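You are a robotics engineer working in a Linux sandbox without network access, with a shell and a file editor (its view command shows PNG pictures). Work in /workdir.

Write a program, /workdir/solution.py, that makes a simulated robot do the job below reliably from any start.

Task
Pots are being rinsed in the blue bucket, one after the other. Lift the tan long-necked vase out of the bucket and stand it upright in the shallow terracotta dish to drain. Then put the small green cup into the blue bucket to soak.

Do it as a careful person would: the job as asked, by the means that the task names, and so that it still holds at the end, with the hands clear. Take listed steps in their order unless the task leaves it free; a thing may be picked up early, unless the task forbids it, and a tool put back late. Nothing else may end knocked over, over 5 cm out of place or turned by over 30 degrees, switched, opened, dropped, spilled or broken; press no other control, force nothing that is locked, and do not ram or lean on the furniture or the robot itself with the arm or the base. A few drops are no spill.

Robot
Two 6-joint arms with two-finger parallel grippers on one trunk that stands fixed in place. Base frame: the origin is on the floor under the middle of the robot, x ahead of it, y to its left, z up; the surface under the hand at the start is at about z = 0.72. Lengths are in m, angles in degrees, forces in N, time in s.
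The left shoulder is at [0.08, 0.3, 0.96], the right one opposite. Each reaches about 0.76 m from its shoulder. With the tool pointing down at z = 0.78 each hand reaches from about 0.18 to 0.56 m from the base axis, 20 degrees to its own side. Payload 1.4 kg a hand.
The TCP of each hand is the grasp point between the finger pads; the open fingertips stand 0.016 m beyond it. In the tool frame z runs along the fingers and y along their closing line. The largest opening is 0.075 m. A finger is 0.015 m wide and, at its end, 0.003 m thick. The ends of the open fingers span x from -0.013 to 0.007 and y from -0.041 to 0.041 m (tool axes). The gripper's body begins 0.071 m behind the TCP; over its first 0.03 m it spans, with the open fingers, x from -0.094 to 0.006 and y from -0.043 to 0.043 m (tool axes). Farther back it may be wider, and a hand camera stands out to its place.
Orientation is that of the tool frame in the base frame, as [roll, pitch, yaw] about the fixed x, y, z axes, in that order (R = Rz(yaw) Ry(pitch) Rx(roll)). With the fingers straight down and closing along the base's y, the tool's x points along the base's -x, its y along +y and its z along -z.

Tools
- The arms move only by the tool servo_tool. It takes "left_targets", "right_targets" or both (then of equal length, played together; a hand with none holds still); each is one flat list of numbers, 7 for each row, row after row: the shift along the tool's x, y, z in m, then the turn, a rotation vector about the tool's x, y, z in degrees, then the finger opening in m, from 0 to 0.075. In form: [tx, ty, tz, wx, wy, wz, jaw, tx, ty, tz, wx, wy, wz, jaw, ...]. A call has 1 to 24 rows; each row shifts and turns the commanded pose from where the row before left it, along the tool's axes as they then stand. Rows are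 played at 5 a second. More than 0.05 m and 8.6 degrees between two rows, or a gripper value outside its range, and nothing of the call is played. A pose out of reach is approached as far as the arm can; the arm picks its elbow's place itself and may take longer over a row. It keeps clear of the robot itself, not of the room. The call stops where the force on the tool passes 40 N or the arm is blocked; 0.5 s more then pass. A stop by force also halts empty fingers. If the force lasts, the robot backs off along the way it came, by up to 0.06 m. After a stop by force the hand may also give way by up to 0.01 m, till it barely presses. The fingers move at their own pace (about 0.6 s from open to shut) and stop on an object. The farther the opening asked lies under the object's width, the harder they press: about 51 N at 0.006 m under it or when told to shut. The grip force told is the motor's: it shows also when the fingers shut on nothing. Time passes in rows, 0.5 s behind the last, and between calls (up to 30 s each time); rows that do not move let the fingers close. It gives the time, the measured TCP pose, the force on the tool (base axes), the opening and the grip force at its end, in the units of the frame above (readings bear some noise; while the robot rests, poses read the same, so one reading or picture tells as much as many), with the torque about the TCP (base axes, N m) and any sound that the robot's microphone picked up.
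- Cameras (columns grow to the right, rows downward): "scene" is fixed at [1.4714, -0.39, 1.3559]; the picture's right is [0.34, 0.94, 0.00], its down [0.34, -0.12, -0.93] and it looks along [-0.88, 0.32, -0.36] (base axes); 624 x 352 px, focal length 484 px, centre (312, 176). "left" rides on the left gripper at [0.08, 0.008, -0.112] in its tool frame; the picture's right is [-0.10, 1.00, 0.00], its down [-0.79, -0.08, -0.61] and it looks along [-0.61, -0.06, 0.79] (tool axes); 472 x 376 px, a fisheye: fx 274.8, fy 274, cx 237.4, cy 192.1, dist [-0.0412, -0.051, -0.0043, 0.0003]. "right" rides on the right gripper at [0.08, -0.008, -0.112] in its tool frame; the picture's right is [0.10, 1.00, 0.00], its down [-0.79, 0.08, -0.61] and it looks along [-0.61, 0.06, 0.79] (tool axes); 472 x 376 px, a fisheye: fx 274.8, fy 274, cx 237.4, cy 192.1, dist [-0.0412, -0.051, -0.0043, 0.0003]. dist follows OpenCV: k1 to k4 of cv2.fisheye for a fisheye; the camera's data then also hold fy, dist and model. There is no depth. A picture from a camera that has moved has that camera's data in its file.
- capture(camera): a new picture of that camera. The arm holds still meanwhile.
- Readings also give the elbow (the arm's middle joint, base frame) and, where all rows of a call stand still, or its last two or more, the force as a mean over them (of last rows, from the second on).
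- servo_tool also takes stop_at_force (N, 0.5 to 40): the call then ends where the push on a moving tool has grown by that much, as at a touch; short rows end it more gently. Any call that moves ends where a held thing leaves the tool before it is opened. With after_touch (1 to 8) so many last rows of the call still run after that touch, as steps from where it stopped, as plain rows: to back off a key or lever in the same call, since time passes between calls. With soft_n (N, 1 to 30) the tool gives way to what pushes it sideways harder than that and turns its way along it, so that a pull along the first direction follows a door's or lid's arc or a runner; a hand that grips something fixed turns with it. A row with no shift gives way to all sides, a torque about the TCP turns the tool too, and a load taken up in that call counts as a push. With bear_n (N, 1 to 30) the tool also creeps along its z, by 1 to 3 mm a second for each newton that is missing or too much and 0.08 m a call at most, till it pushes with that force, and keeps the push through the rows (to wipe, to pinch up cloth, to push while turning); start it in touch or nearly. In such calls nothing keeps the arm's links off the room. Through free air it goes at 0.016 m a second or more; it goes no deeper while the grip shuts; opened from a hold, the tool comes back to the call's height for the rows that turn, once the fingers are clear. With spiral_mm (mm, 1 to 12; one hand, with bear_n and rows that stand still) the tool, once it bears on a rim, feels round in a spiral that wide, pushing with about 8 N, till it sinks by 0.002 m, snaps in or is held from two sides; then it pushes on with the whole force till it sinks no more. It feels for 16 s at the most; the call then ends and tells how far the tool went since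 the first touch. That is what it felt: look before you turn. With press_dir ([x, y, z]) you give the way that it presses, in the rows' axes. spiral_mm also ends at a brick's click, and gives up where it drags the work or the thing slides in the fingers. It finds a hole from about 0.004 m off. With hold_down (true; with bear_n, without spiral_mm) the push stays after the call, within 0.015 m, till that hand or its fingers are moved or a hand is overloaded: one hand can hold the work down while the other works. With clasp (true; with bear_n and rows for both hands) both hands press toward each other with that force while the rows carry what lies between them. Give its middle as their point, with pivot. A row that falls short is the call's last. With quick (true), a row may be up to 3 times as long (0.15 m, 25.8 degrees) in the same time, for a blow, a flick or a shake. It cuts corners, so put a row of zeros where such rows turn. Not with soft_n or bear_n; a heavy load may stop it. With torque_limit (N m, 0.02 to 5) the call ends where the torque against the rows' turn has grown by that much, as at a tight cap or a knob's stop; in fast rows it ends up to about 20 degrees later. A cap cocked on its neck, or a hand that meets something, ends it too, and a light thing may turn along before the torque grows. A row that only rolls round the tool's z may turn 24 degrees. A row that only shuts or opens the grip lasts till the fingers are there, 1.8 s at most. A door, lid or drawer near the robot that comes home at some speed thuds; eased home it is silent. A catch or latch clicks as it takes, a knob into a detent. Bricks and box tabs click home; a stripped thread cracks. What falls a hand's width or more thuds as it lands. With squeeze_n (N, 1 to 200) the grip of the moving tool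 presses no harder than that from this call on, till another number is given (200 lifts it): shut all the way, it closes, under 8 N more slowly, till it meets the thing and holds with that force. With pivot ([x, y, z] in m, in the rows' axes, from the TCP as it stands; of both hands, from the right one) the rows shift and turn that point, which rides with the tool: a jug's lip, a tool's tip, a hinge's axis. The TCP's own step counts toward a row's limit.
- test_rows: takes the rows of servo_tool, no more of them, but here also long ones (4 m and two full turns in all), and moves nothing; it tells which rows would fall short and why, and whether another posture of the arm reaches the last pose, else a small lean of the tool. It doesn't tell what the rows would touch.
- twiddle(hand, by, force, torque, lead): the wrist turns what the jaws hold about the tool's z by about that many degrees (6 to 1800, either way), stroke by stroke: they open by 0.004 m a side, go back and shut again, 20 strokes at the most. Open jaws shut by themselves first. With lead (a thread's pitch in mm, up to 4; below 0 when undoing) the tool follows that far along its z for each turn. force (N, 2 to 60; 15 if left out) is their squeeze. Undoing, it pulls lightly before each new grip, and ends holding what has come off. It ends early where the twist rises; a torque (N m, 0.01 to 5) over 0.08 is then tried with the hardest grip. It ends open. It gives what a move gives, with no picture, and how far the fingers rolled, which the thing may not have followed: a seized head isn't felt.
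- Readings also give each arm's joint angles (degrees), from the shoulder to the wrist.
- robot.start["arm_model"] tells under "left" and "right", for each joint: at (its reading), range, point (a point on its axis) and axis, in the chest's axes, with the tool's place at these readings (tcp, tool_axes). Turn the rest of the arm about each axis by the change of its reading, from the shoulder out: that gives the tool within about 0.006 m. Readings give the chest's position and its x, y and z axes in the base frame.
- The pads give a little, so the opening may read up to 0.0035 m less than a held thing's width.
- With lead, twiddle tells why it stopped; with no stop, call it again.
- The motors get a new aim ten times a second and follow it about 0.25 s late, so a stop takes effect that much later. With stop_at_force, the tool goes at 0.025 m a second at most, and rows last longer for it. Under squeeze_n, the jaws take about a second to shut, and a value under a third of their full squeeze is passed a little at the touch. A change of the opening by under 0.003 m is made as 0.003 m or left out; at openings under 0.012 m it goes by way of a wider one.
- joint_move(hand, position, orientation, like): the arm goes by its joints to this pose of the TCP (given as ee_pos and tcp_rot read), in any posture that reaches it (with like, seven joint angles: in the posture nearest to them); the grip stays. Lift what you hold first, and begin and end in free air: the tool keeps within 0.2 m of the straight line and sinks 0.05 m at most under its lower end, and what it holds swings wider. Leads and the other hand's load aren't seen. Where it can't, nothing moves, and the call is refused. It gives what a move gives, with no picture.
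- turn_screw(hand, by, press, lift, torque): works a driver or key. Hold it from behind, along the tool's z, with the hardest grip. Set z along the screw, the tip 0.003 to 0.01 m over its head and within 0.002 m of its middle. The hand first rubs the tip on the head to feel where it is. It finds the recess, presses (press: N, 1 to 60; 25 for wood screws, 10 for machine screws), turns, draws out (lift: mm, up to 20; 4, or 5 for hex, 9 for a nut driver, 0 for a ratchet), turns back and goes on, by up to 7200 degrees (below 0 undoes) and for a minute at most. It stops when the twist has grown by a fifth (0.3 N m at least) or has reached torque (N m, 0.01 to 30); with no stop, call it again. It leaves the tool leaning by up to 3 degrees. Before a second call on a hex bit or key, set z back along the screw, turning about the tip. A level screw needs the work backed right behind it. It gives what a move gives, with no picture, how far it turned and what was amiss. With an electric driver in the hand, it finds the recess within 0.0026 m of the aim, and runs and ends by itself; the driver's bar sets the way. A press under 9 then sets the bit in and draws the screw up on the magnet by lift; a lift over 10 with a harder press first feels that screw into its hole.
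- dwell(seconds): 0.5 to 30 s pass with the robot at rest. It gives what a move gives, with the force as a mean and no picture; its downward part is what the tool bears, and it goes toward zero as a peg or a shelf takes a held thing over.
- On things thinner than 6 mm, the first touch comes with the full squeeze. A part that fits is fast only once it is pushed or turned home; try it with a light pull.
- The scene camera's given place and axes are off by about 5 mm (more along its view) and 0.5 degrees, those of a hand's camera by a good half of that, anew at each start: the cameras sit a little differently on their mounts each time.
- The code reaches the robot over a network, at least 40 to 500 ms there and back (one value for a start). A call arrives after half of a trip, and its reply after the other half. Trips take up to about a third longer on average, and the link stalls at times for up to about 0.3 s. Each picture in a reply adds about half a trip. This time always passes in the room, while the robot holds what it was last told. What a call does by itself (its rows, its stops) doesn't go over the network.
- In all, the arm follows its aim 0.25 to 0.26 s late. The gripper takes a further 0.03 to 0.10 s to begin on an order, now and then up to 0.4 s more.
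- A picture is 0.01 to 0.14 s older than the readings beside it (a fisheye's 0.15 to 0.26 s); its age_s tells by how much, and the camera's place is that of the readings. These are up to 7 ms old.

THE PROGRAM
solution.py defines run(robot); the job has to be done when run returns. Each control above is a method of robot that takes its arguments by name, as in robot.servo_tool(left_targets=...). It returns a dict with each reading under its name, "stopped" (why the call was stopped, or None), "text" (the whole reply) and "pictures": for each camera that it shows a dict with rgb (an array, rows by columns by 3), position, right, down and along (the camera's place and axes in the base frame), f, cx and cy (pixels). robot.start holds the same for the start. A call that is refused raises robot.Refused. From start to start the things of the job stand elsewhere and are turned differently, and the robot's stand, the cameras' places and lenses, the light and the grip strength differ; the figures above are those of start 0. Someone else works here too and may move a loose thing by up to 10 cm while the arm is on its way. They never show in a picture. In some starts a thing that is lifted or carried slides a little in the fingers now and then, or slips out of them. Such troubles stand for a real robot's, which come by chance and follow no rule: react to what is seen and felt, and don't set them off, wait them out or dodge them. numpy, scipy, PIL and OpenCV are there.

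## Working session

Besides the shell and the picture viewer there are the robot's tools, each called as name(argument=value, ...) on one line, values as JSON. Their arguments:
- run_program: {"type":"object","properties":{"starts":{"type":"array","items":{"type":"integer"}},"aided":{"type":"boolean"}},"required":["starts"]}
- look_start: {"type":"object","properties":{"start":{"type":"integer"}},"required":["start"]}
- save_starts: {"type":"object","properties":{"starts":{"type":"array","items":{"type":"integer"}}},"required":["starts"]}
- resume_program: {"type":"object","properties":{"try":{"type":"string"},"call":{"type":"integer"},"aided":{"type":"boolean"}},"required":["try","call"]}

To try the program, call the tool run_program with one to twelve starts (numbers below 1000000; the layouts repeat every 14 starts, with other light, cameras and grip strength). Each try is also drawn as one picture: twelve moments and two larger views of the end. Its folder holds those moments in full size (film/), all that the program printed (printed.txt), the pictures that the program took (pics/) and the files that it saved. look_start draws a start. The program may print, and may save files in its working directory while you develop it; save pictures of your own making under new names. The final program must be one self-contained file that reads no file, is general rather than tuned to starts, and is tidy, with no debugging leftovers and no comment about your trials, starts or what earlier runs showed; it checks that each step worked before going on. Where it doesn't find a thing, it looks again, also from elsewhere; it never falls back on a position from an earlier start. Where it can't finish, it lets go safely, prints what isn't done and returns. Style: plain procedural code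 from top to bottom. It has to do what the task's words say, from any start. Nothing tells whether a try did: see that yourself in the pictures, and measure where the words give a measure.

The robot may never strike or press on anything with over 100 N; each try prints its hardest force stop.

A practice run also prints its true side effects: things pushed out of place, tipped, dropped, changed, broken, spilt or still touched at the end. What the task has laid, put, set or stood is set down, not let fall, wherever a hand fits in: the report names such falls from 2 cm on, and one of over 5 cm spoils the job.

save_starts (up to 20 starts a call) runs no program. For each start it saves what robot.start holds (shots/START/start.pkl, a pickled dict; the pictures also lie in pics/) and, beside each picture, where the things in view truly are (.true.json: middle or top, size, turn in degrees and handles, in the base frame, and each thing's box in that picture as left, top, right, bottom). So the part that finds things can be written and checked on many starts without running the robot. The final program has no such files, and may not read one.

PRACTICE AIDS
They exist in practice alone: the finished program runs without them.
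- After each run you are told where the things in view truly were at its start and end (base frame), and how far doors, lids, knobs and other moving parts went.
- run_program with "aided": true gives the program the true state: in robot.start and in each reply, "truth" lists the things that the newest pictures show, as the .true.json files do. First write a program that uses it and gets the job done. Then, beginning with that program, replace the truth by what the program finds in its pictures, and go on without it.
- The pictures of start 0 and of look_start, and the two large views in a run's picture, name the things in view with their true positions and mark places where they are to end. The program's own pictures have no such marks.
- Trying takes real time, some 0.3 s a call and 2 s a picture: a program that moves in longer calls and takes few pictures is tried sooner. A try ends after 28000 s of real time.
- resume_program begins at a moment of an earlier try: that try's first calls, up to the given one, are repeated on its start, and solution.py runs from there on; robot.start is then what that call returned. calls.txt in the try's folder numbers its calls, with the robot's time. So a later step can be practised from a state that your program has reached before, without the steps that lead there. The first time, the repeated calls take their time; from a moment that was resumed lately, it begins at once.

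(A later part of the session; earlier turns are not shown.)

```bash
cd /workdir && dev/tr 010_start11 130
```

```text
start vase(0.450 -0.035 z0.722 t2) dish(0.489 0.305 z0.720 t0) cup(0.568 -0.155 z0.720 t0) tub(0.450 -0.033 z0.720 t0)
 find DISH: NONE
 2 2.9 locate/view/travel l 0.398 0.301 0.998 lag -0 -1 2 o0.0750 Fz-1
 3 5.1 locate/view/travel/settle l 0.471 0.224 1.000 lag -0 -0 2 o0.0750 Fz3
 find DISH: [0.503 0.3 0.726] err [14. -5. 6.] ax [ 0. -0.1] e1.00 f1.00 d5.5
 => locate [0.503 0.3 0.726]
 find BUCKET: [ 0.443 -0.034 0.72 ] err [-7. -1. 0.] ax [-0. 0.] e0.78 f0.86 d3.5
 find NECK: [ 0.434 -0.039 0.725] err [-16. -4. 0.] ax [ 0. -0.] e0.89 f0.99 d5.7
 => locate [ 0.434 -0.039 0.725]
 6 9.1 view/travel/settle l 0.373 0.298 1.001 lag -1 1 1 o0.0750 Fz0
 find DISH: [0.501 0.305 0.726] err [11. -1. 6.] ax [-1.1 -0.6] e1.00 f1.00 d3.4
 => level_by [0.495 0.302 0.723]
 find DISH: NONE
 9 13.5 grasp_vase/grasp/travel/settle l 0.365 0.026 0.980 lag 3 -3 1 o0.0750 Fz-2
 find NECK: [ 0.455 -0.049 0.732] err [ 4. -14. 7.] ax [-0.6 -0. ] e1.00 f0.99 d6.2
 11 16.5 grasp_vase/grasp/settle l 0.418 -0.019 0.929 lag 1 1 -5 o0.0750 Fz2
 12 17.6 grasp_vase/grasp/settle l 0.416 -0.017 0.923 lag 0 2 -6 o0.0750 Fz3
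 find NECK: [ 0.454 -0.044 0.734] err [ 3. -10. 9.] ax [-0.4 -0.5] e1.00 f1.00 d3.6
 14 20.0 grasp_vase/grasp/settle l 0.451 -0.043 0.899 lag 3 -1 -1 o0.0750 Fz2
 15 21.2 grasp_vase/grasp/settle l 0.455 -0.047 0.906 lag 1 0 -3 o0.0750 Fz0
 find NECK: [ 0.457 -0.047 0.734] err [ 5. -12. 9.] ax [-1.1 0.1] e0.99 f1.00 d1.9
 17 23.9 grasp_vase/grasp/set_jaw l 0.455 -0.047 0.906 lag 1 0 -3 o0.0343 Fz1 vase(0.448 -0.037 z0.722 t2)
 => grasp True
 18 25.1 lift/climb l 0.455 -0.047 0.906 lag 1 0 5 o0.0343 Fz-2 vase(0.447 -0.036 z0.722 t3)
 19 26.3 lift/climb l 0.454 -0.045 0.908 lag 3 -1 11 o0.0343 Fz-3 vase(0.446 -0.034 z0.722 t4)
 20 27.5 lift/climb l 0.454 -0.044 0.912 lag 3 -3 15 o0.0342 Fz-3 vase(0.446 -0.034 z0.725 t4)
 21 28.8 lift/climb l 0.453 -0.045 0.914 lag 5 -5 21 o0.0342 Fz-5 vase(0.446 -0.033 z0.727 t4)
 22 30.1 lift/climb l 0.454 -0.045 0.917 lag 6 -6 26 o0.0342 Fz-5 vase(0.445 -0.034 z0.730 t4)
 23 31.3 lift/climb l 0.453 -0.045 0.920 lag 8 -8 31 o0.0342 Fz-6 vase(0.445 -0.034 z0.733 t4)
 24 32.9 lift/climb l 0.453 -0.044 0.937 lag 10 -10 39 o0.0342 Fz-7 vase(0.444 -0.032 z0.749 t4) tub(0.449 -0.033 z0.720 t0)
 grip NECK len 0.1720 ax [ 1.3 -1. ] e1.06 f0.99 d5.2
 26 35.2 lift/climb l 0.452 -0.045 0.956 lag 12 -11 46 o0.0342 Fz-7 vase(0.443 -0.033 z0.768 t4) tub(0.449 -0.032 z0.720 t0)
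 grip NECK len 0.1721 ax [ 1. -0.5] e1.04 f0.99 d5.2
 28 37.6 lift/climb l 0.455 -0.047 0.980 lag 11 -10 47 o0.0342 Fz-8 vase(0.447 -0.037 z0.792 t3)
 grip NECK len 0.1723 ax [0.4 0.2] e1.04 f0.99 d5.2
 30 40.0 lift/climb l 0.456 -0.048 1.005 lag 9 -9 47 o0.0342 Fz-7 vase(0.449 -0.038 z0.818 t3)
 grip NECK len 0.1718 ax [-0. 0.6] e1.00 f0.99 d5.1
 32 42.4 lift/climb l 0.457 -0.048 1.029 lag 8 -8 48 o0.0342 Fz-7 vase(0.449 -0.037 z0.841 t3)
 grip NECK len 0.1720 ax [0.1 0.2] e1.08 f1.00 d5.1
 34 44.8 lift/climb l 0.456 -0.047 1.054 lag 6 -7 48 o0.0339 Fz-7 vase(0.448 -0.037 z0.868 t2)
 grip NECK len 0.1716 ax [-0. 0.3] e1.02 f0.99 d5.1
 36 47.1 lift/climb l 0.456 -0.048 1.080 lag 5 -6 47 o0.0339 Fz-8 vase(0.449 -0.038 z0.895 t1)
 grip NECK len 0.1716 ax [-0.3 0.6] e1.10 f1.00 d5.0
 38 49.1 lift/climb l 0.455 -0.047 1.087 lag 5 -5 46 o0.0339 Fz-6 vase(0.447 -0.037 z0.902 t1)
 grip NECK len 0.1713 ax [-0.3 0.6] e1.10 f1.00 d5.1
 => lift True
 40 55.4 stand_vase/settle l 0.492 0.289 1.100 lag 11 13 33 o0.0329 Fz-4 vase(0.480 0.288 z0.920 t2)
 41 57.0 stand_vase/settle l 0.492 0.301 1.100 lag 11 0 33 o0.0329 Fz-6 vase(0.480 0.299 z0.920 t2)
 42 58.2 stand_vase/settle l 0.495 0.302 1.094 lag 12 -0 27 o0.0329 Fz-2 vase(0.482 0.300 z0.915 t2)
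 grip NECK len 0.1671 ax [-0.9 0.4] e0.87 f1.00 d6.3
 45 62.4 stand_vase/settle l 0.493 0.302 0.970 lag 15 -0 26 o0.0329 Fz-1 vase(0.480 0.301 z0.791 t2)
 grip NECK len 0.1676 ax [-0.9 0.5] e1.00 f1.00 d5.5
 48 65.2 stand_vase/lower l 0.494 0.303 0.945 lag 16 -1 26 o0.0329 Fz-4 vase(0.482 0.301 z0.766 t1)
 49 66.6 stand_vase/lower l 0.495 0.301 0.927 lag 16 -1 26 o0.0329 Fz-2 vase(0.483 0.301 z0.749 t1)
 50 67.8 stand_vase/lower l 0.495 0.302 0.920 lag 16 -0 25 o0.0329 Fz-2 vase(0.482 0.301 z0.742 t1)
 51 68.9 stand_vase/lower l 0.496 0.302 0.915 lag 16 -1 25 o0.0329 Fz-2 vase(0.483 0.301 z0.737 t1)
 52 70.1 stand_vase/lower l 0.495 0.302 0.910 lag 16 -1 25 o0.0329 Fz-1 vase(0.483 0.301 z0.732 t1)
 53 71.3 stand_vase/lower l 0.496 0.301 0.905 lag 15 -0 25 o0.0329 Fz-1 vase(0.483 0.301 z0.727 t1)
 54 72.5 stand_vase/lower l 0.497 0.302 0.905 lag 13 -0 20 o0.0329 Fz0 vase(0.486 0.301 z0.725 t2)
 55 73.7 stand_vase/lower l 0.497 0.302 0.905 lag 12 -0 15 o0.0329 Fz-0 vase(0.487 0.301 z0.725 t3)
 56 74.9 stand_vase/lower l 0.497 0.301 0.905 lag 10 1 10 o0.0329 Fz2
 57 76.2 stand_vase/lower l 0.498 0.301 0.904 lag 7 1 5 o0.0329 Fz2
 58 77.4 stand_vase/lower l 0.499 0.302 0.904 lag 4 1 0 o0.0329 Fz2 vase(0.488 0.301 z0.725 t2)
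 59 78.6 stand_vase/lower l 0.499 0.302 0.904 lag 1 1 -5 o0.0329 Fz3
 => lower -0.001
 => stand_vase True
 60 81.2 let_go/set_jaw l 0.499 0.302 0.904 lag 1 1 -5 o0.0750 Fz0 vase(0.492 0.299 z0.727 t0)
 61 83.8 let_go l 0.458 0.302 0.983 lag 1 1 7 o0.0750 Fz-2
 62 86.4 vase_in_dish/view/travel/settle l 0.372 0.302 1.005 lag 1 0 -0 o0.0750 Fz-4
 find NECK: [0.495 0.296 0.731] err [ 1. -3. 4.] ax [-0.7 -0. ] e0.99 f0.99 d6.0
 find DISH: [0.496 0.301 0.723] err [ 7. -4. 3.] ax [-0.9 0.2] e1.03 f1.00 d3.7
 => vase_in_dish True
 => drain_vase True
 64 89.0 park/travel/settle l 0.300 0.371 1.022 lag 0 1 -2 o0.0750 Fz4
 find BUCKET: [ 0.441 -0.034 0.721] err [-8. -2. 1.] ax [-0. 0.] e0.76 f0.98 d3.5
 => locate [ 0.441 -0.034 0.721]
 find CUP: [ 0.558 -0.156 0.72 ] err [-10. -1. -0.] ax [ 0. -0.] e0.87 f1.00 d3.4
 => locate [ 0.558 -0.156 0.72 ]
 67 92.8 grasp_cup/grasp/travel r 0.396 -0.300 0.999 lag 1 1 1 o0.0750 Fz1
 68 95.8 grasp_cup/grasp/travel r 0.497 -0.202 1.004 lag 2 3 -2 o0.0750 Fz-1
 69 97.6 grasp_cup/grasp/travel/settle r 0.502 -0.200 0.916 lag -2 3 -8 o0.0750 Fz2
 find CUP: [ 0.563 -0.158 0.715] err [-5. -4. -5.] ax [-0.3 -0.8] e0.88 f1.00 d4.1
 => level_by [ 0.562 -0.161 0.715]
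 71 100.9 grasp_cup/grasp/settle r 0.548 -0.171 0.813 lag -2 3 -6 o0.0750 Fz1
 find CUP: [ 0.565 -0.159 0.718] err [-3. -4. -2.] ax [ 0.1 -0. ] e0.85 f1.00 d1.4
 => level_by [ 0.565 -0.159 0.718]
 73 103.3 grasp_cup/grasp/settle r 0.558 -0.160 0.770 lag 2 2 -3 o0.0750 Fz2
 74 104.5 grasp_cup/grasp/settle r 0.561 -0.160 0.772 lag 2 2 -2 o0.0750 Fz1
 find CUP: [ 0.567 -0.156 0.717] err [-1. -1. -3.] ax [1.7 0.9] e0.86 f0.99 d1.0
 => level_by [ 0.568 -0.155 0.717]
 76 106.8 grasp_cup/grasp/set_jaw r 0.562 -0.160 0.773 lag 1 1 -3 o0.0489 Fz1 cup(0.569 -0.155 z0.720 t1)
 => grasp True
 77 108.2 lift/climb r 0.558 -0.161 0.775 lag 5 3 2 o0.0489 Fz1 cup(0.563 -0.158 z0.720 t3)
 78 109.4 lift/climb r 0.561 -0.160 0.779 lag 7 3 7 o0.0489 Fz-2 cup(0.566 -0.157 z0.723 t3)
 79 110.7 lift/climb r 0.560 -0.160 0.779 lag 9 4 15 o0.0489 Fz-4 cup(0.565 -0.156 z0.723 t3)
 80 111.8 lift/climb r 0.562 -0.159 0.786 lag 8 4 16 o0.0489 Fz-3 cup(0.567 -0.156 z0.731 t3)
 81 113.4 lift/climb r 0.561 -0.160 0.806 lag 10 4 18 o0.0489 Fz-4 cup(0.566 -0.156 z0.750 t3)
 grip CUP len 0.0553 ax [3. 1.6] e0.92 f0.99 d1.1
 => lift True
 83 116.4 r 0.552 -0.167 0.897 lag -14 -12 86 o0.0000 Fz0 cup(0.588 -0.220 z0.717 t88) STOP stopped in row 5 (right hand): the hel
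 84 117.6 sink_cup/enter_bucket/climb r 0.551 -0.167 0.908 lag 1 0 -3 o0.0000 Fz-1
 85 118.8 sink_cup/enter_bucket/climb r 0.552 -0.168 0.916 lag 0 0 -3 o0.0000 Fz1
 86 120.3 sink_cup/enter_bucket/climb r 0.552 -0.168 0.935 lag 0 1 3 o0.0000 Fz-2
 87 121.9 sink_cup/enter_bucket/climb r 0.552 -0.167 0.954 lag 1 1 9 o0.0000 Fz-2
 88 123.3 sink_cup/enter_bucket/climb r 0.553 -0.167 0.965 lag -0 1 10 o0.0000 Fz-2
 89 126.3 sink_cup/enter_bucket/settle r 0.406 -0.059 0.973 lag -1 1 3 o0.0000 Fz2
 => enter_bucket None
 90 127.9 cup_in_bucket/view/travel/settle r 0.416 -0.052 1.005 lag 1 2 -2 o0.0000 Fz-2
 91 130.8 cup_in_bucket/view/set_jaw r 0.416 -0.053 1.005 lag 0 3 -2 o0.0750 Fz0
 find BUCKET: [ 0.447 -0.041 0.72 ] err [ 0. -9. 0.] ax [ 1.6 -0.2] e0.88 f0.63 d2.5
 => cup_in_bucket False
 93 134.9 park/travel/settle r 0.305 -0.371 1.020 lag -2 1 -2 o0.0750 Fz2
 find BUCKET: [ 0.441 -0.034 0.721] err [-8. -2. 1.] ax [-0. -0.] e0.76 f0.99 d3.5
 => locate [ 0.441 -0.034 0.721]
 find CUP: [ 0.609 -0.218 0.72 ] err [21. 2. 7.] ax [-0. 0.] e0.42 f0.71 d4.1
 => locate [ 0.609 -0.218 0.72 ]
 96 139.7 grasp_cup/grasp/travel r 0.533 -0.231 1.002 lag 0 3 -3 o0.0750 Fz-2
 97 141.5 grasp_cup/grasp/travel/settle r 0.539 -0.228 0.916 lag -2 2 -9 o0.0750 Fz1
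 find CUP: NONE
 find CUP: [ 0.544 -0.236 0.744] err [-44. -15. 31.] ax [-0.3 0.6] e0.36 f0.60 d5.3
 => level_by [ 0.543 -0.234 0.744]
 99 144.4 grasp_cup/grasp/settle r 0.523 -0.233 0.832 lag 0 -1 3 o0.0750 Fz-1
100 145.7 grasp_cup/grasp/settle r 0.524 -0.235 0.842 lag 0 -3 5 o0.0750 Fz-2
 find CUP: NONE
 find CUP: NONE
102 148.9 grasp_cup/grasp r 0.522 -0.237 0.931 lag 2 -1 9 o0.0750 Fz-3
 => grasp False
 find BUCKET: [ 0.441 -0.034 0.721] err [-8. -2. 1.] ax [-0. 0.] e0.74 f0.98 d3.5
 => locate [ 0.441 -0.034 0.721]
 find CUP: [ 0.609 -0.218 0.72 ] err [21. 2. 7.] ax [-0. 0.] e0.43 f0.71 d4.1
 => locate [ 0.609 -0.218 0.72 ]
105 151.9 grasp_cup/grasp/travel/settle r 0.539 -0.231 0.921 lag 1 1 -2 o0.0750 Fz-1
106 153.1 grasp_cup/grasp/travel/settle r 0.537 -0.229 0.911 lag -0 1 -3 o0.0750 Fz0
 find CUP: NONE
 find CUP: [ 0.542 -0.235 0.745] err [-46. -14. 32.] ax [-0.4 0.9] e0.34 f0.59 d4.8
 => level_by [ 0.541 -0.232 0.745]
108 156.1 grasp_cup/grasp/settle r 0.522 -0.233 0.839 lag 0 -1 3 o0.0750 Fz0
109 157.3 grasp_cup/grasp/settle r 0.520 -0.235 0.842 lag 2 -1 6 o0.0750 Fz-1
 find CUP: NONE
 find CUP: NONE
111 160.6 grasp_cup/grasp r 0.521 -0.235 0.932 lag 1 -1 8 o0.0750 Fz-3
 => grasp False
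 find BUCKET: [ 0.442 -0.034 0.721] err [-7. -2. 1.] ax [-0. 0.] e0.74 f0.98 d3.5
 => locate [ 0.442 -0.034 0.721]
 find CUP: [ 0.609 -0.218 0.72 ] err [21. 2. 7.] ax [-0. 0.] e0.42 f0.71 d4.1
 => locate [ 0.609 -0.218 0.72 ]
114 163.8 grasp_cup/grasp/travel/settle r 0.538 -0.231 0.920 lag 1 1 -2 o0.0750 Fz-1
115 165.0 grasp_cup/grasp/travel/settle r 0.537 -0.229 0.912 lag -0 1 -4 o0.0750 Fz0
 find CUP: NONE
 find CUP: [ 0.54 -0.233 0.745] err [-48. -12. 32.] ax [-0.4 0.8] e0.35 f0.59 d4.5
 => level_by [ 0.539 -0.231 0.745]
117 166.9 grasp_cup/grasp r 0.538 -0.229 0.910 lag -1 1 -4 o0.0750 Fz-1
 => grasp False
 find BUCKET: [ 0.442 -0.034 0.721] err [-7. -2. 1.] ax [-0. -0.] e0.74 f0.97 d3.5
 => locate [ 0.442 -0.034 0.721]
 find CUP: [ 0.609 -0.217 0.72 ] err [21. 3. 7.] ax [-0. 0.] e0.47 f0.71 d4.1
 => locate [ 0.609 -0.217 0.72 ]
120 169.8 grasp_cup/grasp/travel/settle r 0.537 -0.228 0.909 lag -2 1 -3 o0.0750 Fz1
 find CUP: NONE
 find CUP: NONE
122 171.6 grasp_cup/grasp r 0.536 -0.228 0.907 lag -1 1 -1 o0.0750 Fz1
 => grasp False
 find BUCKET: [ 0.442 -0.034 0.721] err [-7. -2. 1.] ax [-0. 0.] e0.74 f0.97 d3.5
 => locate [ 0.442 -0.034 0.721]
 find CUP: [ 0.609 -0.218 0.72 ] err [21. 2. 7.] ax [-0. 0.] e0.42 f0.71 d4.1
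 => locate [ 0.609 -0.218 0.72 ]
125 174.5 grasp_cup/grasp/travel/settle r 0.535 -0.228 0.906 lag -0 0 3 o0.0750 Fz-0
 find CUP: NONE
 find CUP: NONE
127 176.3 grasp_cup/grasp r 0.535 -0.229 0.906 lag -0 0 7 o0.0750 Fz-1
 => grasp False
 => soak_cup False
128 178.2 park/travel r 0.535 -0.229 1.004 lag 0 1 2 o0.0750 Fz-3
129 181.3 park/travel/settle r 0.303 -0.371 1.024 lag -4 0 -2 o0.0750 Fz1
```

View /workdir/runs/010_start11/film.png

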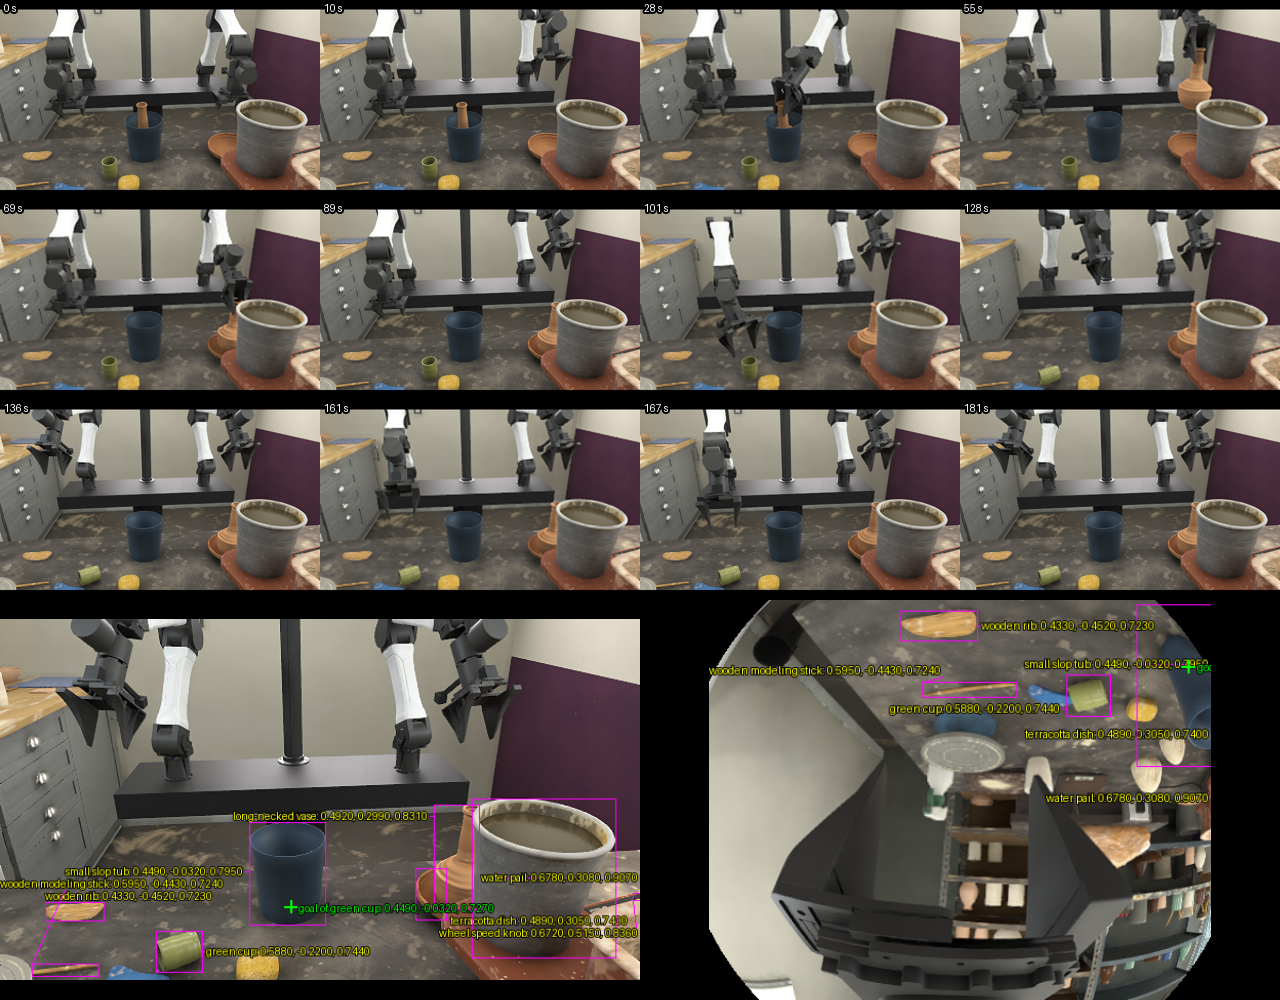

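```bash
cd /workdir && wc dev/main.py && cat -n dev/main.py | sed -n 1,330p
```

```text
  694  4043 31894 dev/main.py
     1	"""Stands the vase from the bucket in the dish, then sets the cup down in the bucket."""
     2	import cv2
     3	import numpy as np
     4	from scipy.ndimage import maximum_filter
     5	from scipy.spatial.transform import Rotation
     6	
     7	UP = np.array([0.0, 0.0, 1.0])
     8	TABLE = 0.72
     9	CLEAR = 1.0         # at this height an empty hand passes over the things of the job
    10	OPEN = 0.075
    11	ATTEMPTS = 6
    12	
    13	# The things are all round. Each has an outline (radius, height over its foot) and a colour: the hue,
    14	# hue tolerance and least saturation of (log R/G, log B/G), taken against the table's colour.
    15	BUCKET = {"outline": [(0.056, 0.0), (0.067, 0.125), (0.0695, 0.15)], "colour": (139, 35, 0.18), "floor": 0.004}
    16	DISH = {"outline": [(0.055, 0.0), (0.077, 0.016), (0.094, 0.035), (0.091, 0.04)], "colour": (-46, 13, 0.22),
    17	        "floor": 0.007}
    18	CUP = {"outline": [(0.0215, 0.0), (0.0248, 0.01), (0.0247, 0.059), (0.023, 0.062)], "colour": (-98, 12, 0.2)}
    19	VASE = {"outline": [(0.034, 0.0), (0.0485, 0.02), (0.055, 0.042), (0.056, 0.072), (0.034, 0.096), (0.0215, 0.108),
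    20	                    (0.019, 0.12), (0.0186, 0.145), (0.0159, 0.175), (0.016, 0.198), (0.0192, 0.203), (0.018, 0.208)],
    21	        "colour": (-49, 16, 0.18)}
    22	NECK = {"outline": VASE["outline"][-5:], "colour": VASE["colour"], "part": True}
    23	RIM_RADIUS, RIM_HEIGHT = BUCKET["outline"][-1]
    24	
    25	# Corners of one finger (tool axes; y counts outward from its pad), of the gripper's body and of its camera.
    26	FINGER = [(-0.008, 0, 0.018), (0.002, 0, 0.018), (0.002, 0.004, 0.018), (0.004, 0.04, -0.056), (0.006, 0, -0.066),
    27	          (-0.07, 0, -0.066), (-0.07, 0.036, -0.066)]
    28	BODY = [(x, y, z) for x in (-0.094, 0.008) for y in (-0.047, 0.047) for z in (-0.066, -0.16)]
    29	CAMERA = [(0.09, y, z) for y in (-0.03, 0.03) for z in (-0.095, -0.135)]
    30	
    31	VASE_GRIP = 0.17    # height of the grip over the vase's foot: on the neck, under the lip
    32	VASE_TILT = 60      # tilt of the fingers from straight down
    33	CUP_GRIP = 0.055    # near the rim, so that the cup reaches the bucket's floor
    34	CUP_TILT = 38       # at this tilt the fingers' bases and the camera's bracket let the hand deepest into the bucket
    35	CUP_AHEAD = 0.004   # how far the cup's axis lies ahead of the TCP
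    36	IN_BUCKET = 0.016   # how far the TCP lies beyond the bucket's axis, to make room for the gripper's body
    37	
    38	
    39	# ---------------------------------------------------------------- geometry
    40	
    41	def unit(v):
    42	    return v / (np.linalg.norm(v, axis=-1, keepdims=True) + 1e-12)
    43	
    44	
    45	def apart(a, b):
    46	    """The level distance between two places."""
    47	    return np.linalg.norm(a[:2] - b[:2])
    48	
    49	
    50	def at_height(place, z):
    51	    return np.array([place[0], place[1], z])
    52	
    53	
    54	def turn_between(a, b):
    55	    """The smallest rotation that takes direction a to direction b."""
    56	    return Rotation.align_vectors([b], [a])[0].as_matrix()
    57	
    58	
    59	def turned(direction, degrees):
    60	    return Rotation.from_euler("z", degrees, degrees=True).apply(direction)
    61	
    62	
    63	def attitude(ahead, tilt):
    64	    """Tool axes with the fingers tilted from straight down toward a level direction, closing level."""
    65	    along = ahead * np.sin(np.radians(tilt)) - UP * np.cos(np.radians(tilt))
    66	    across = np.cross(UP, ahead)
    67	    return np.column_stack([np.cross(across, along), across, along])
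    68	
    69	
    70	def outward(arm, place):
    71	    """The level direction from the arm's base to a place."""
    72	    return unit(at_height(place - arm["base"], 0))
    73	
    74	
    75	def tilt_to_reach(arm, position, ahead, least):
    76	    """The least tilt, from the given one on, at which the hand gets to a position without stretching the arm."""
    77	    for tilt in range(least, 81):
    78	        wrist = position + attitude(ahead, tilt) @ arm["wrist"]
    79	        if np.linalg.norm(wrist - arm["base"] - arm["shoulder_out"] * outward(arm, wrist)) < 0.965 * arm["length"]:
    80	            break
    81	    return tilt
    82	
    83	
    84	# ---------------------------------------------------------------- seeing
    85	
    86	def project(pic, points):
    87	    c = (points - pic["position"]) @ pic["axes"].T
    88	    rho = np.hypot(c[..., 0], c[..., 1]) + 1e-12
    89	    angle = np.arctan2(rho, c[..., 2])
    90	    if "dist" in pic:
    91	        s = angle * np.polyval([*pic["dist"][::-1], 1.0], np.minimum(angle, 1.1) ** 2)
    92	    else:
    93	        s = np.tan(np.minimum(angle, 1.5))
    94	    return np.stack([pic["cx"] + pic["f"] * s * c[..., 0] / rho - 0.5,
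    95	                     pic["cy"] + pic.get("fy", pic["f"]) * s * c[..., 1] / rho - 0.5], -1)
    96	
    97	
    98	def sample(image, pixels):
    99	    """An image's values at an (n, m, 2) array of pixels; zero outside it."""
   100	    return cv2.remap(image, pixels.astype(np.float32), None, cv2.INTER_LINEAR)
   101	
   102	
   103	def prepare(raw, white):
   104	    """A picture with its chromaticity and a mask of the pixels that can be used."""
   105	    pic = dict(raw, rgb=raw["rgb"].astype(np.float32), axes=np.array([raw["right"], raw["down"], raw["along"]]))
   106	    log = np.log(cv2.GaussianBlur(pic["rgb"], (0, 0), 0.7) + 6)
   107	    pic["chroma"] = (log[..., 0] - log[..., 1]) + 1j * (log[..., 2] - log[..., 1]) - white
   108	    pic["usable"] = np.ones(log.shape[:2], np.float32)
   109	    # How far a thing's height (m) and axis (degrees) may seem off: a hand's camera is placed by a soft arm.
   110	    pic["slack"] = (0.02, 3.0) if "dist" in pic else (0.002, 0.1)
   111	    if "dist" in pic:
   112	        rows, columns = np.indices(log.shape[:2])
   113	        pic["usable"][np.hypot(columns - pic["cx"], rows - pic["cy"]) > 0.85 * pic["f"]] = 0
   114	    return pic
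   115	
   116	
   117	def table_colour(pic):
   118	    """The chromaticity of the bare table: it stands for the colour cast of the camera and the light."""
   119	    xs, ys = np.meshgrid(np.arange(0.33, 0.7, 0.005), np.arange(-0.6, 0.6, 0.005))
   120	    pixels = project(pic, np.stack([xs, ys, np.full_like(xs, TABLE)], -1))
   121	    columns, rows = pixels[sample(pic["usable"], pixels) > 0.99].round().astype(int).T
   122	    seen = pic["chroma"][rows, columns]
   123	    for spread in (0.4, 0.12):
   124	        seen = seen[np.abs(seen - np.median(seen.real) - 1j * np.median(seen.imag)) < spread]
   125	    return seen.mean()
   126	
   127	
   128	def hide(pic, points):
   129	    """Marks the pixels that the hull of these points covers as unusable."""
   130	    pixels = np.clip(project(pic, points.reshape(-1, 3)), -2000, 2000)
   131	    cv2.fillConvexPoly(pic["usable"], cv2.convexHull(pixels.round().astype(np.int32)), 0)
   132	
   133	
   134	def gripper_parts(opening):
   135	    """Points all through the gripper's body and its two fingers, in tool axes."""
   136	    fingers = [(np.array(FINGER) + [0, opening / 2, 0]) * [1, side, 1] for side in (-1, 1)]
   137	    return [np.linspace(part[:, None], part[None], 7).reshape(-1, 3) for part in [np.array(BODY)] + fingers]
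   138	
   139	
   140	def likeness(pic, thing):
   141	    """For each pixel, from 0 to 1, how much it has the thing's colour."""
   142	    hue, tolerance, least = thing["colour"]
   143	    colour = pic["chroma"] * np.exp(-1j * np.radians(hue))
   144	    in_hue = 1 / (1 + (np.degrees(np.angle(colour)) / tolerance) ** 6)
   145	    return (in_hue * (0.5 + 0.5 * np.tanh((np.abs(colour) - least) / 0.05))).astype(np.float32)
   146	
   147	
   148	def surface(thing, foot, axis=UP, step=0.008, around=16, girth=1.0):
   149	    """Points on the thing, as rings from its foot to its top."""
   150	    corners = np.array(thing["outline"])
   151	    rings = [np.linspace(a, b, int(np.linalg.norm(b - a) / step) + 1, endpoint=False)
   152	             for a, b in zip(corners, corners[1:])]
   153	    bottom = [] if thing.get("part") else [[(0.0, corners[0, 1])]]
   154	    radius, height = np.vstack(bottom + rings + [corners[-1:], [(0.0, corners[-1, 1])]]).T
   155	    circle = np.outer(girth * radius, np.exp(2j * np.pi * np.arange(around) / around))
   156	    points = np.stack([circle.real, circle.imag, np.outer(height, np.ones(around))], -1)
   157	    return points @ turn_between(UP, axis).T + foot
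   158	
   159	
   160	def contour(thing, foot, axis, eye):
   161	    """Points on the thing's contour as the eye sees it, and the outward normals there."""
   162	    grid = surface(thing, foot, axis, 0.003, 96)
   163	    beside = np.roll(grid, -1, 1)
   164	    normal = unit(np.cross(beside[1:] - grid[:-1], grid[1:] - beside[:-1]))
   165	    facing = np.sum(normal * (eye - grid[:-1]), -1) > 0
   166	    on_ring = facing[1:] != facing[:-1]
   167	    on_side = (facing != np.roll(facing, 1, 1)) & (np.linalg.norm(grid[1:] - grid[:-1], axis=-1) < 0.0031)
   168	    a = np.vstack([grid[1:-1][on_ring], grid[:-1][on_side]])
   169	    b = np.vstack([beside[1:-1][on_ring], grid[1:][on_side]])
   170	    away = np.vstack([(normal[1:] + normal[:-1])[on_ring], normal[on_side]])
   171	    normals = unit(np.cross(b - a, a - eye))
   172	    return (a + b) / 2, normals * np.sign(np.sum(normals * away, -1, keepdims=True))
   173	
   174	
   175	def edges(pic, like, points, normals, reach):
   176	    """Seeks the edge along each normal; gives its offset (pixels) and sharpness, what is in view, and a pixel's size."""
   177	    pixel = 0.001 / (np.linalg.norm(project(pic, points + 0.001 * normals) - project(pic, points), axis=-1) + 1e-6)
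   178	    steps = np.arange(-reach - 4, reach + 4.1, 0.5)
   179	    pixels = project(pic, points[:, None] + normals[:, None] * np.outer(pixel, steps)[..., None])
   180	    values = np.lib.stride_tricks.sliding_window_view(sample(like, pixels), 17, 1)
   181	    clear = np.lib.stride_tricks.sliding_window_view(sample(pic["usable"], pixels) > 0.99, 17, 1).all(-1)
   182	    drop = (values[..., :8].mean(-1) - values[..., 9:].mean(-1)) * clear
   183	    best = np.argmax(drop * (1 - 0.3 * np.abs(steps[8:-8]) / reach), 1)
   184	    each = np.arange(len(points))
   185	    # The edge lies where the colour is halfway between that inside and that outside.
   186	    rgb = sample(pic["rgb"], pixels)[each[:, None], best[:, None] + np.arange(17)]
   187	    inner, outer = rgb[:, :4].mean(1, keepdims=True), rgb[:, -4:].mean(1, keepdims=True)
   188	    share = np.sum((rgb - outer) * (inner - outer), -1) / (np.sum((inner - outer) ** 2, -1) + 1)
   189	    offset = steps[best + 8] + 0.5 * np.clip(share[:, 4:-4], 0, 1).sum(1) - 2.25
   190	    return offset, drop[each, best], clear[:, clear.shape[1] // 2], pixel
   191	
   192	
   193	def fit(pic, thing, foot, axis=UP):
   194	    """Fits the thing's contour to a picture; gives its pose and how much of its edge and its inside agree."""
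   195	    like = likeness(pic, thing)
   196	    middle = (thing["outline"][0][1] + thing["outline"][-1][1]) / 2
   197	    centre = foot + middle * axis
   198	    prior = np.array([0.03, 0.03, pic["slack"][0]] + [np.radians(pic["slack"][1])] * 3) ** -2.0
   199	    state = np.zeros(6)
   200	    for reach in (10, 10, 7, 5, 4, 3, 3, 3):
   201	        now = Rotation.from_rotvec(state[3:]).apply(axis)
   202	        points, normals = contour(thing, centre + state[:3] - middle * now, now, pic["position"])
   203	        if len(points) < 10:
   204	            return None
   205	        offset, sharp, clear, pixel = edges(pic, like, points, normals, reach)
   206	        slope = np.hstack([normals, np.cross(points - centre - state[:3], normals)]) / pixel[:, None]
   207	        change = np.zeros(6)
   208	        for _ in range(5):
   209	            miss = offset - slope @ change
   210	            weight = np.clip(2 * sharp - 0.4, 0, 1) / (1 + (miss / max(0.3 * reach, 1.3)) ** 2) ** 2 / 9
   211	            stiffness = slope.T @ (slope * weight[:, None]) + np.diag(prior)
   212	            change = np.linalg.solve(stiffness, slope.T @ (weight * offset) - prior * state)
   213	        state += change
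   214	    now = Rotation.from_rotvec(state[3:]).apply(axis)
   215	    foot = centre + state[:3] - middle * now
   216	    body = project(pic, surface(thing, foot, now, girth=0.75))
   217	    in_view = sample(pic["usable"], body)
   218	    return {"foot": foot, "axis": now,
   219	            "edge": np.sum((sharp > 0.3) & (np.abs(miss) < 1.5)) / max(clear.sum(), 0.3 * len(clear)),
   220	            "fill": np.sum(sample(like, body) * in_view) / max(in_view.sum(), 0.3 * in_view.size),
   221	            "doubt": np.sqrt(np.trace(np.linalg.inv(stiffness)[:3, :3]))}
   222	
   223	
   224	def best_fit(fits):
   225	    """The best of the fits that are to be trusted, or None."""
   226	    sound = [seen for seen in fits if seen and seen["edge"] > 0.33 and seen["fill"] > 0.4
   227	             and seen["edge"] + seen["fill"] > 0.85 and seen["doubt"] < 0.012]
   228	    return max(sound, key=lambda seen: seen["edge"] * seen["fill"], default=None)
   229	
   230	
   231	def find(pic, thing, near=None, within=0.16):
   232	    """Searches a picture for the upright thing, near a place or all over the table; gives its fit, or None."""
   233	    like = likeness(pic, thing) * pic["usable"]
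   234	    step = 0.004 if within < 0.06 else 0.01
   235	    low, high = ((0.2, -0.55, TABLE), (0.85, 0.6)) if near is None else (near - [within, within, 0], near + within)
   236	    xs, ys = np.meshgrid(np.arange(low[0], high[0], step), np.arange(low[1], high[1], step))
   237	    feet = np.stack([xs, ys, np.full_like(xs, low[2])], -1).reshape(-1, 3)
   238	    body = surface(thing, np.zeros(3), step=0.015, around=10, girth=0.85).reshape(-1, 3)
   239	    score = sample(like, project(pic, feet[:, None] + body)).mean(1)
   240	    peaks = np.flatnonzero((score == maximum_filter(score.reshape(xs.shape), 7).ravel()) & (score > 0.12))
   241	    fits = []
   242	    for peak in peaks[np.argsort(-score[peaks])][:3]:
   243	        # A partly hidden thing fills many places equally well: its edge decides among them.
   244	        points, normals = (a[::3] for a in contour(thing, feet[peak], UP, pic["position"]))
   245	        shifts = feet[score > 0.08] - feet[peak]
   246	        shifts = shifts[np.linalg.norm(shifts, axis=1) < max(0.05, 1.5 * thing["outline"][-1][0])]
   247	        inner, outer = (sample(like, project(pic, shifts[:, None] + points + side * 0.7 * step * normals))
   248	                        for side in (-1, 1))
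   249	        start = feet[peak] + shifts[np.argmax((inner - 1.5 * outer).sum(1))]
   250	        fits.append(fit(pic, thing, start))
   251	    return best_fit(fits)
   252	
   253	
   254	def find_vase(pic, near=None):
   255	    """Searches for the vase by its neck: where it was, in the bucket, and wherever else it may stand."""
   256	    neck = None if near is None else find(pic, NECK, near, 0.04)
   257	    for thing in (BUCKET, VASE):
   258	        seen = None if neck else find(pic, thing, near)
   259	        if seen:
   260	            neck = find(pic, NECK, seen["foot"] + BUCKET["floor"] * UP, 0.04)
   261	    return neck
   262	
   263	
   264	def scene_picture(arm):
   265	    return prepare(arm["robot"].capture(camera="scene")["pictures"]["scene"], arm["scene_white"])
   266	
   267	
   268	def hand_picture(arm):
   269	    """A picture from the hand's camera, with the hand's known slant taken out and its own gripper masked."""
   270	    pic = prepare(arm["robot"].capture(camera=arm["name"])["pictures"][arm["name"]], arm["white"])
   271	    upright = arm["rotation"] @ arm["slant"].T @ arm["rotation"].T
   272	    pic["position"] = arm["position"] + upright.T @ (pic["position"] - arm["position"])
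   273	    pic["axes"] = pic["axes"] @ upright
   274	    for part in gripper_parts(arm["opening"]):
   275	        hide(pic, part @ arm["rotation"].T + arm["position"])
   276	    return pic
   277	
   278	
   279	def level_by(arm, seen):
   280	    """Takes a standing thing's axis for the true vertical and corrects the hand's reading; gives the thing's foot."""
   281	    upright = turn_between(seen["axis"], UP)
   282	    arm["slant"] = arm["slant"] @ arm["rotation"].T @ upright @ arm["rotation"]
   283	    arm["rotation"] = upright @ arm["rotation"]
   284	    return arm["position"] + upright @ (seen["foot"] - arm["position"])
   285	
   286	
   287	# ---------------------------------------------------------------- moving
   288	# A stance is the level direction that the hand faces and the least tilt of its fingers.
   289	
   290	def take_readings(arm, reply):
   291	    name = arm["name"]
   292	    arm["position"] = np.array(reply[name + "_ee_pos"])
   293	    arm["rotation"] = Rotation.from_euler("xyz", reply[name + "_tcp_rot"], degrees=True).as_matrix() @ arm["slant"]
   294	    arm["opening"] = reply[name + "_opening"]
   295	
   296	
   297	def play(arm, rows):
   298	    """Plays rows; tells whether they all ran."""
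   299	    for first in range(0, len(rows), 24):
   300	        targets = [float(value) for row in rows[first:first + 24] for value in (*row, arm["jaw"])]
   301	        reply = arm["robot"].servo_tool(**{arm["name"] + "_targets": targets})
   302	        take_readings(arm, reply)
   303	        if reply["stopped"]:
   304	            arm["aim"] = arm["position"], arm["rotation"] @ arm["slant"].T
   305	            return False
   306	    return True
   307	
   308	
   309	def move(arm, position, stance, pace=0.04):
   310	    """Shifts the command, by at most pace (m) a row, by what the hand lacks of a pose: so the sag is carried along."""
   311	    start, start_rotation = arm["aim"]
   312	    lack = attitude(stance[0], tilt_to_reach(arm, position, *stance)) @ arm["rotation"].T
   313	    arm["aim"] = position + lack @ (start - arm["position"]), lack @ start_rotation
   314	    arm["stance"] = stance
   315	    shift = start_rotation.T @ (arm["aim"][0] - start)
   316	    turn = start_rotation.T @ Rotation.from_matrix(lack).as_rotvec()
   317	    count = int(1.5 * max(np.linalg.norm(shift) / pace, np.linalg.norm(turn) / (3.2 * pace))) + 1
   318	    share = np.linspace(0, 1, count + 1)
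   319	    share = share * share * (3 - 2 * share)
   320	    rows = [[*Rotation.from_rotvec(-a * turn).apply(shift * (b - a)), *np.degrees(turn * (b - a))]
   321	            for a, b in zip(share, share[1:])]
   322	    return play(arm, rows + [[0] * 6])
   323	
   324	
   325	def settle(arm, position, stance, tolerance=0.004, pace=0.04):
   326	    """Moves to a pose and corrects for friction and sag; it does not push on against something in the way."""
   327	    corrected = 0
   328	    for _ in range(5):
   329	        if not move(arm, position, stance, pace):
   330	            return
```

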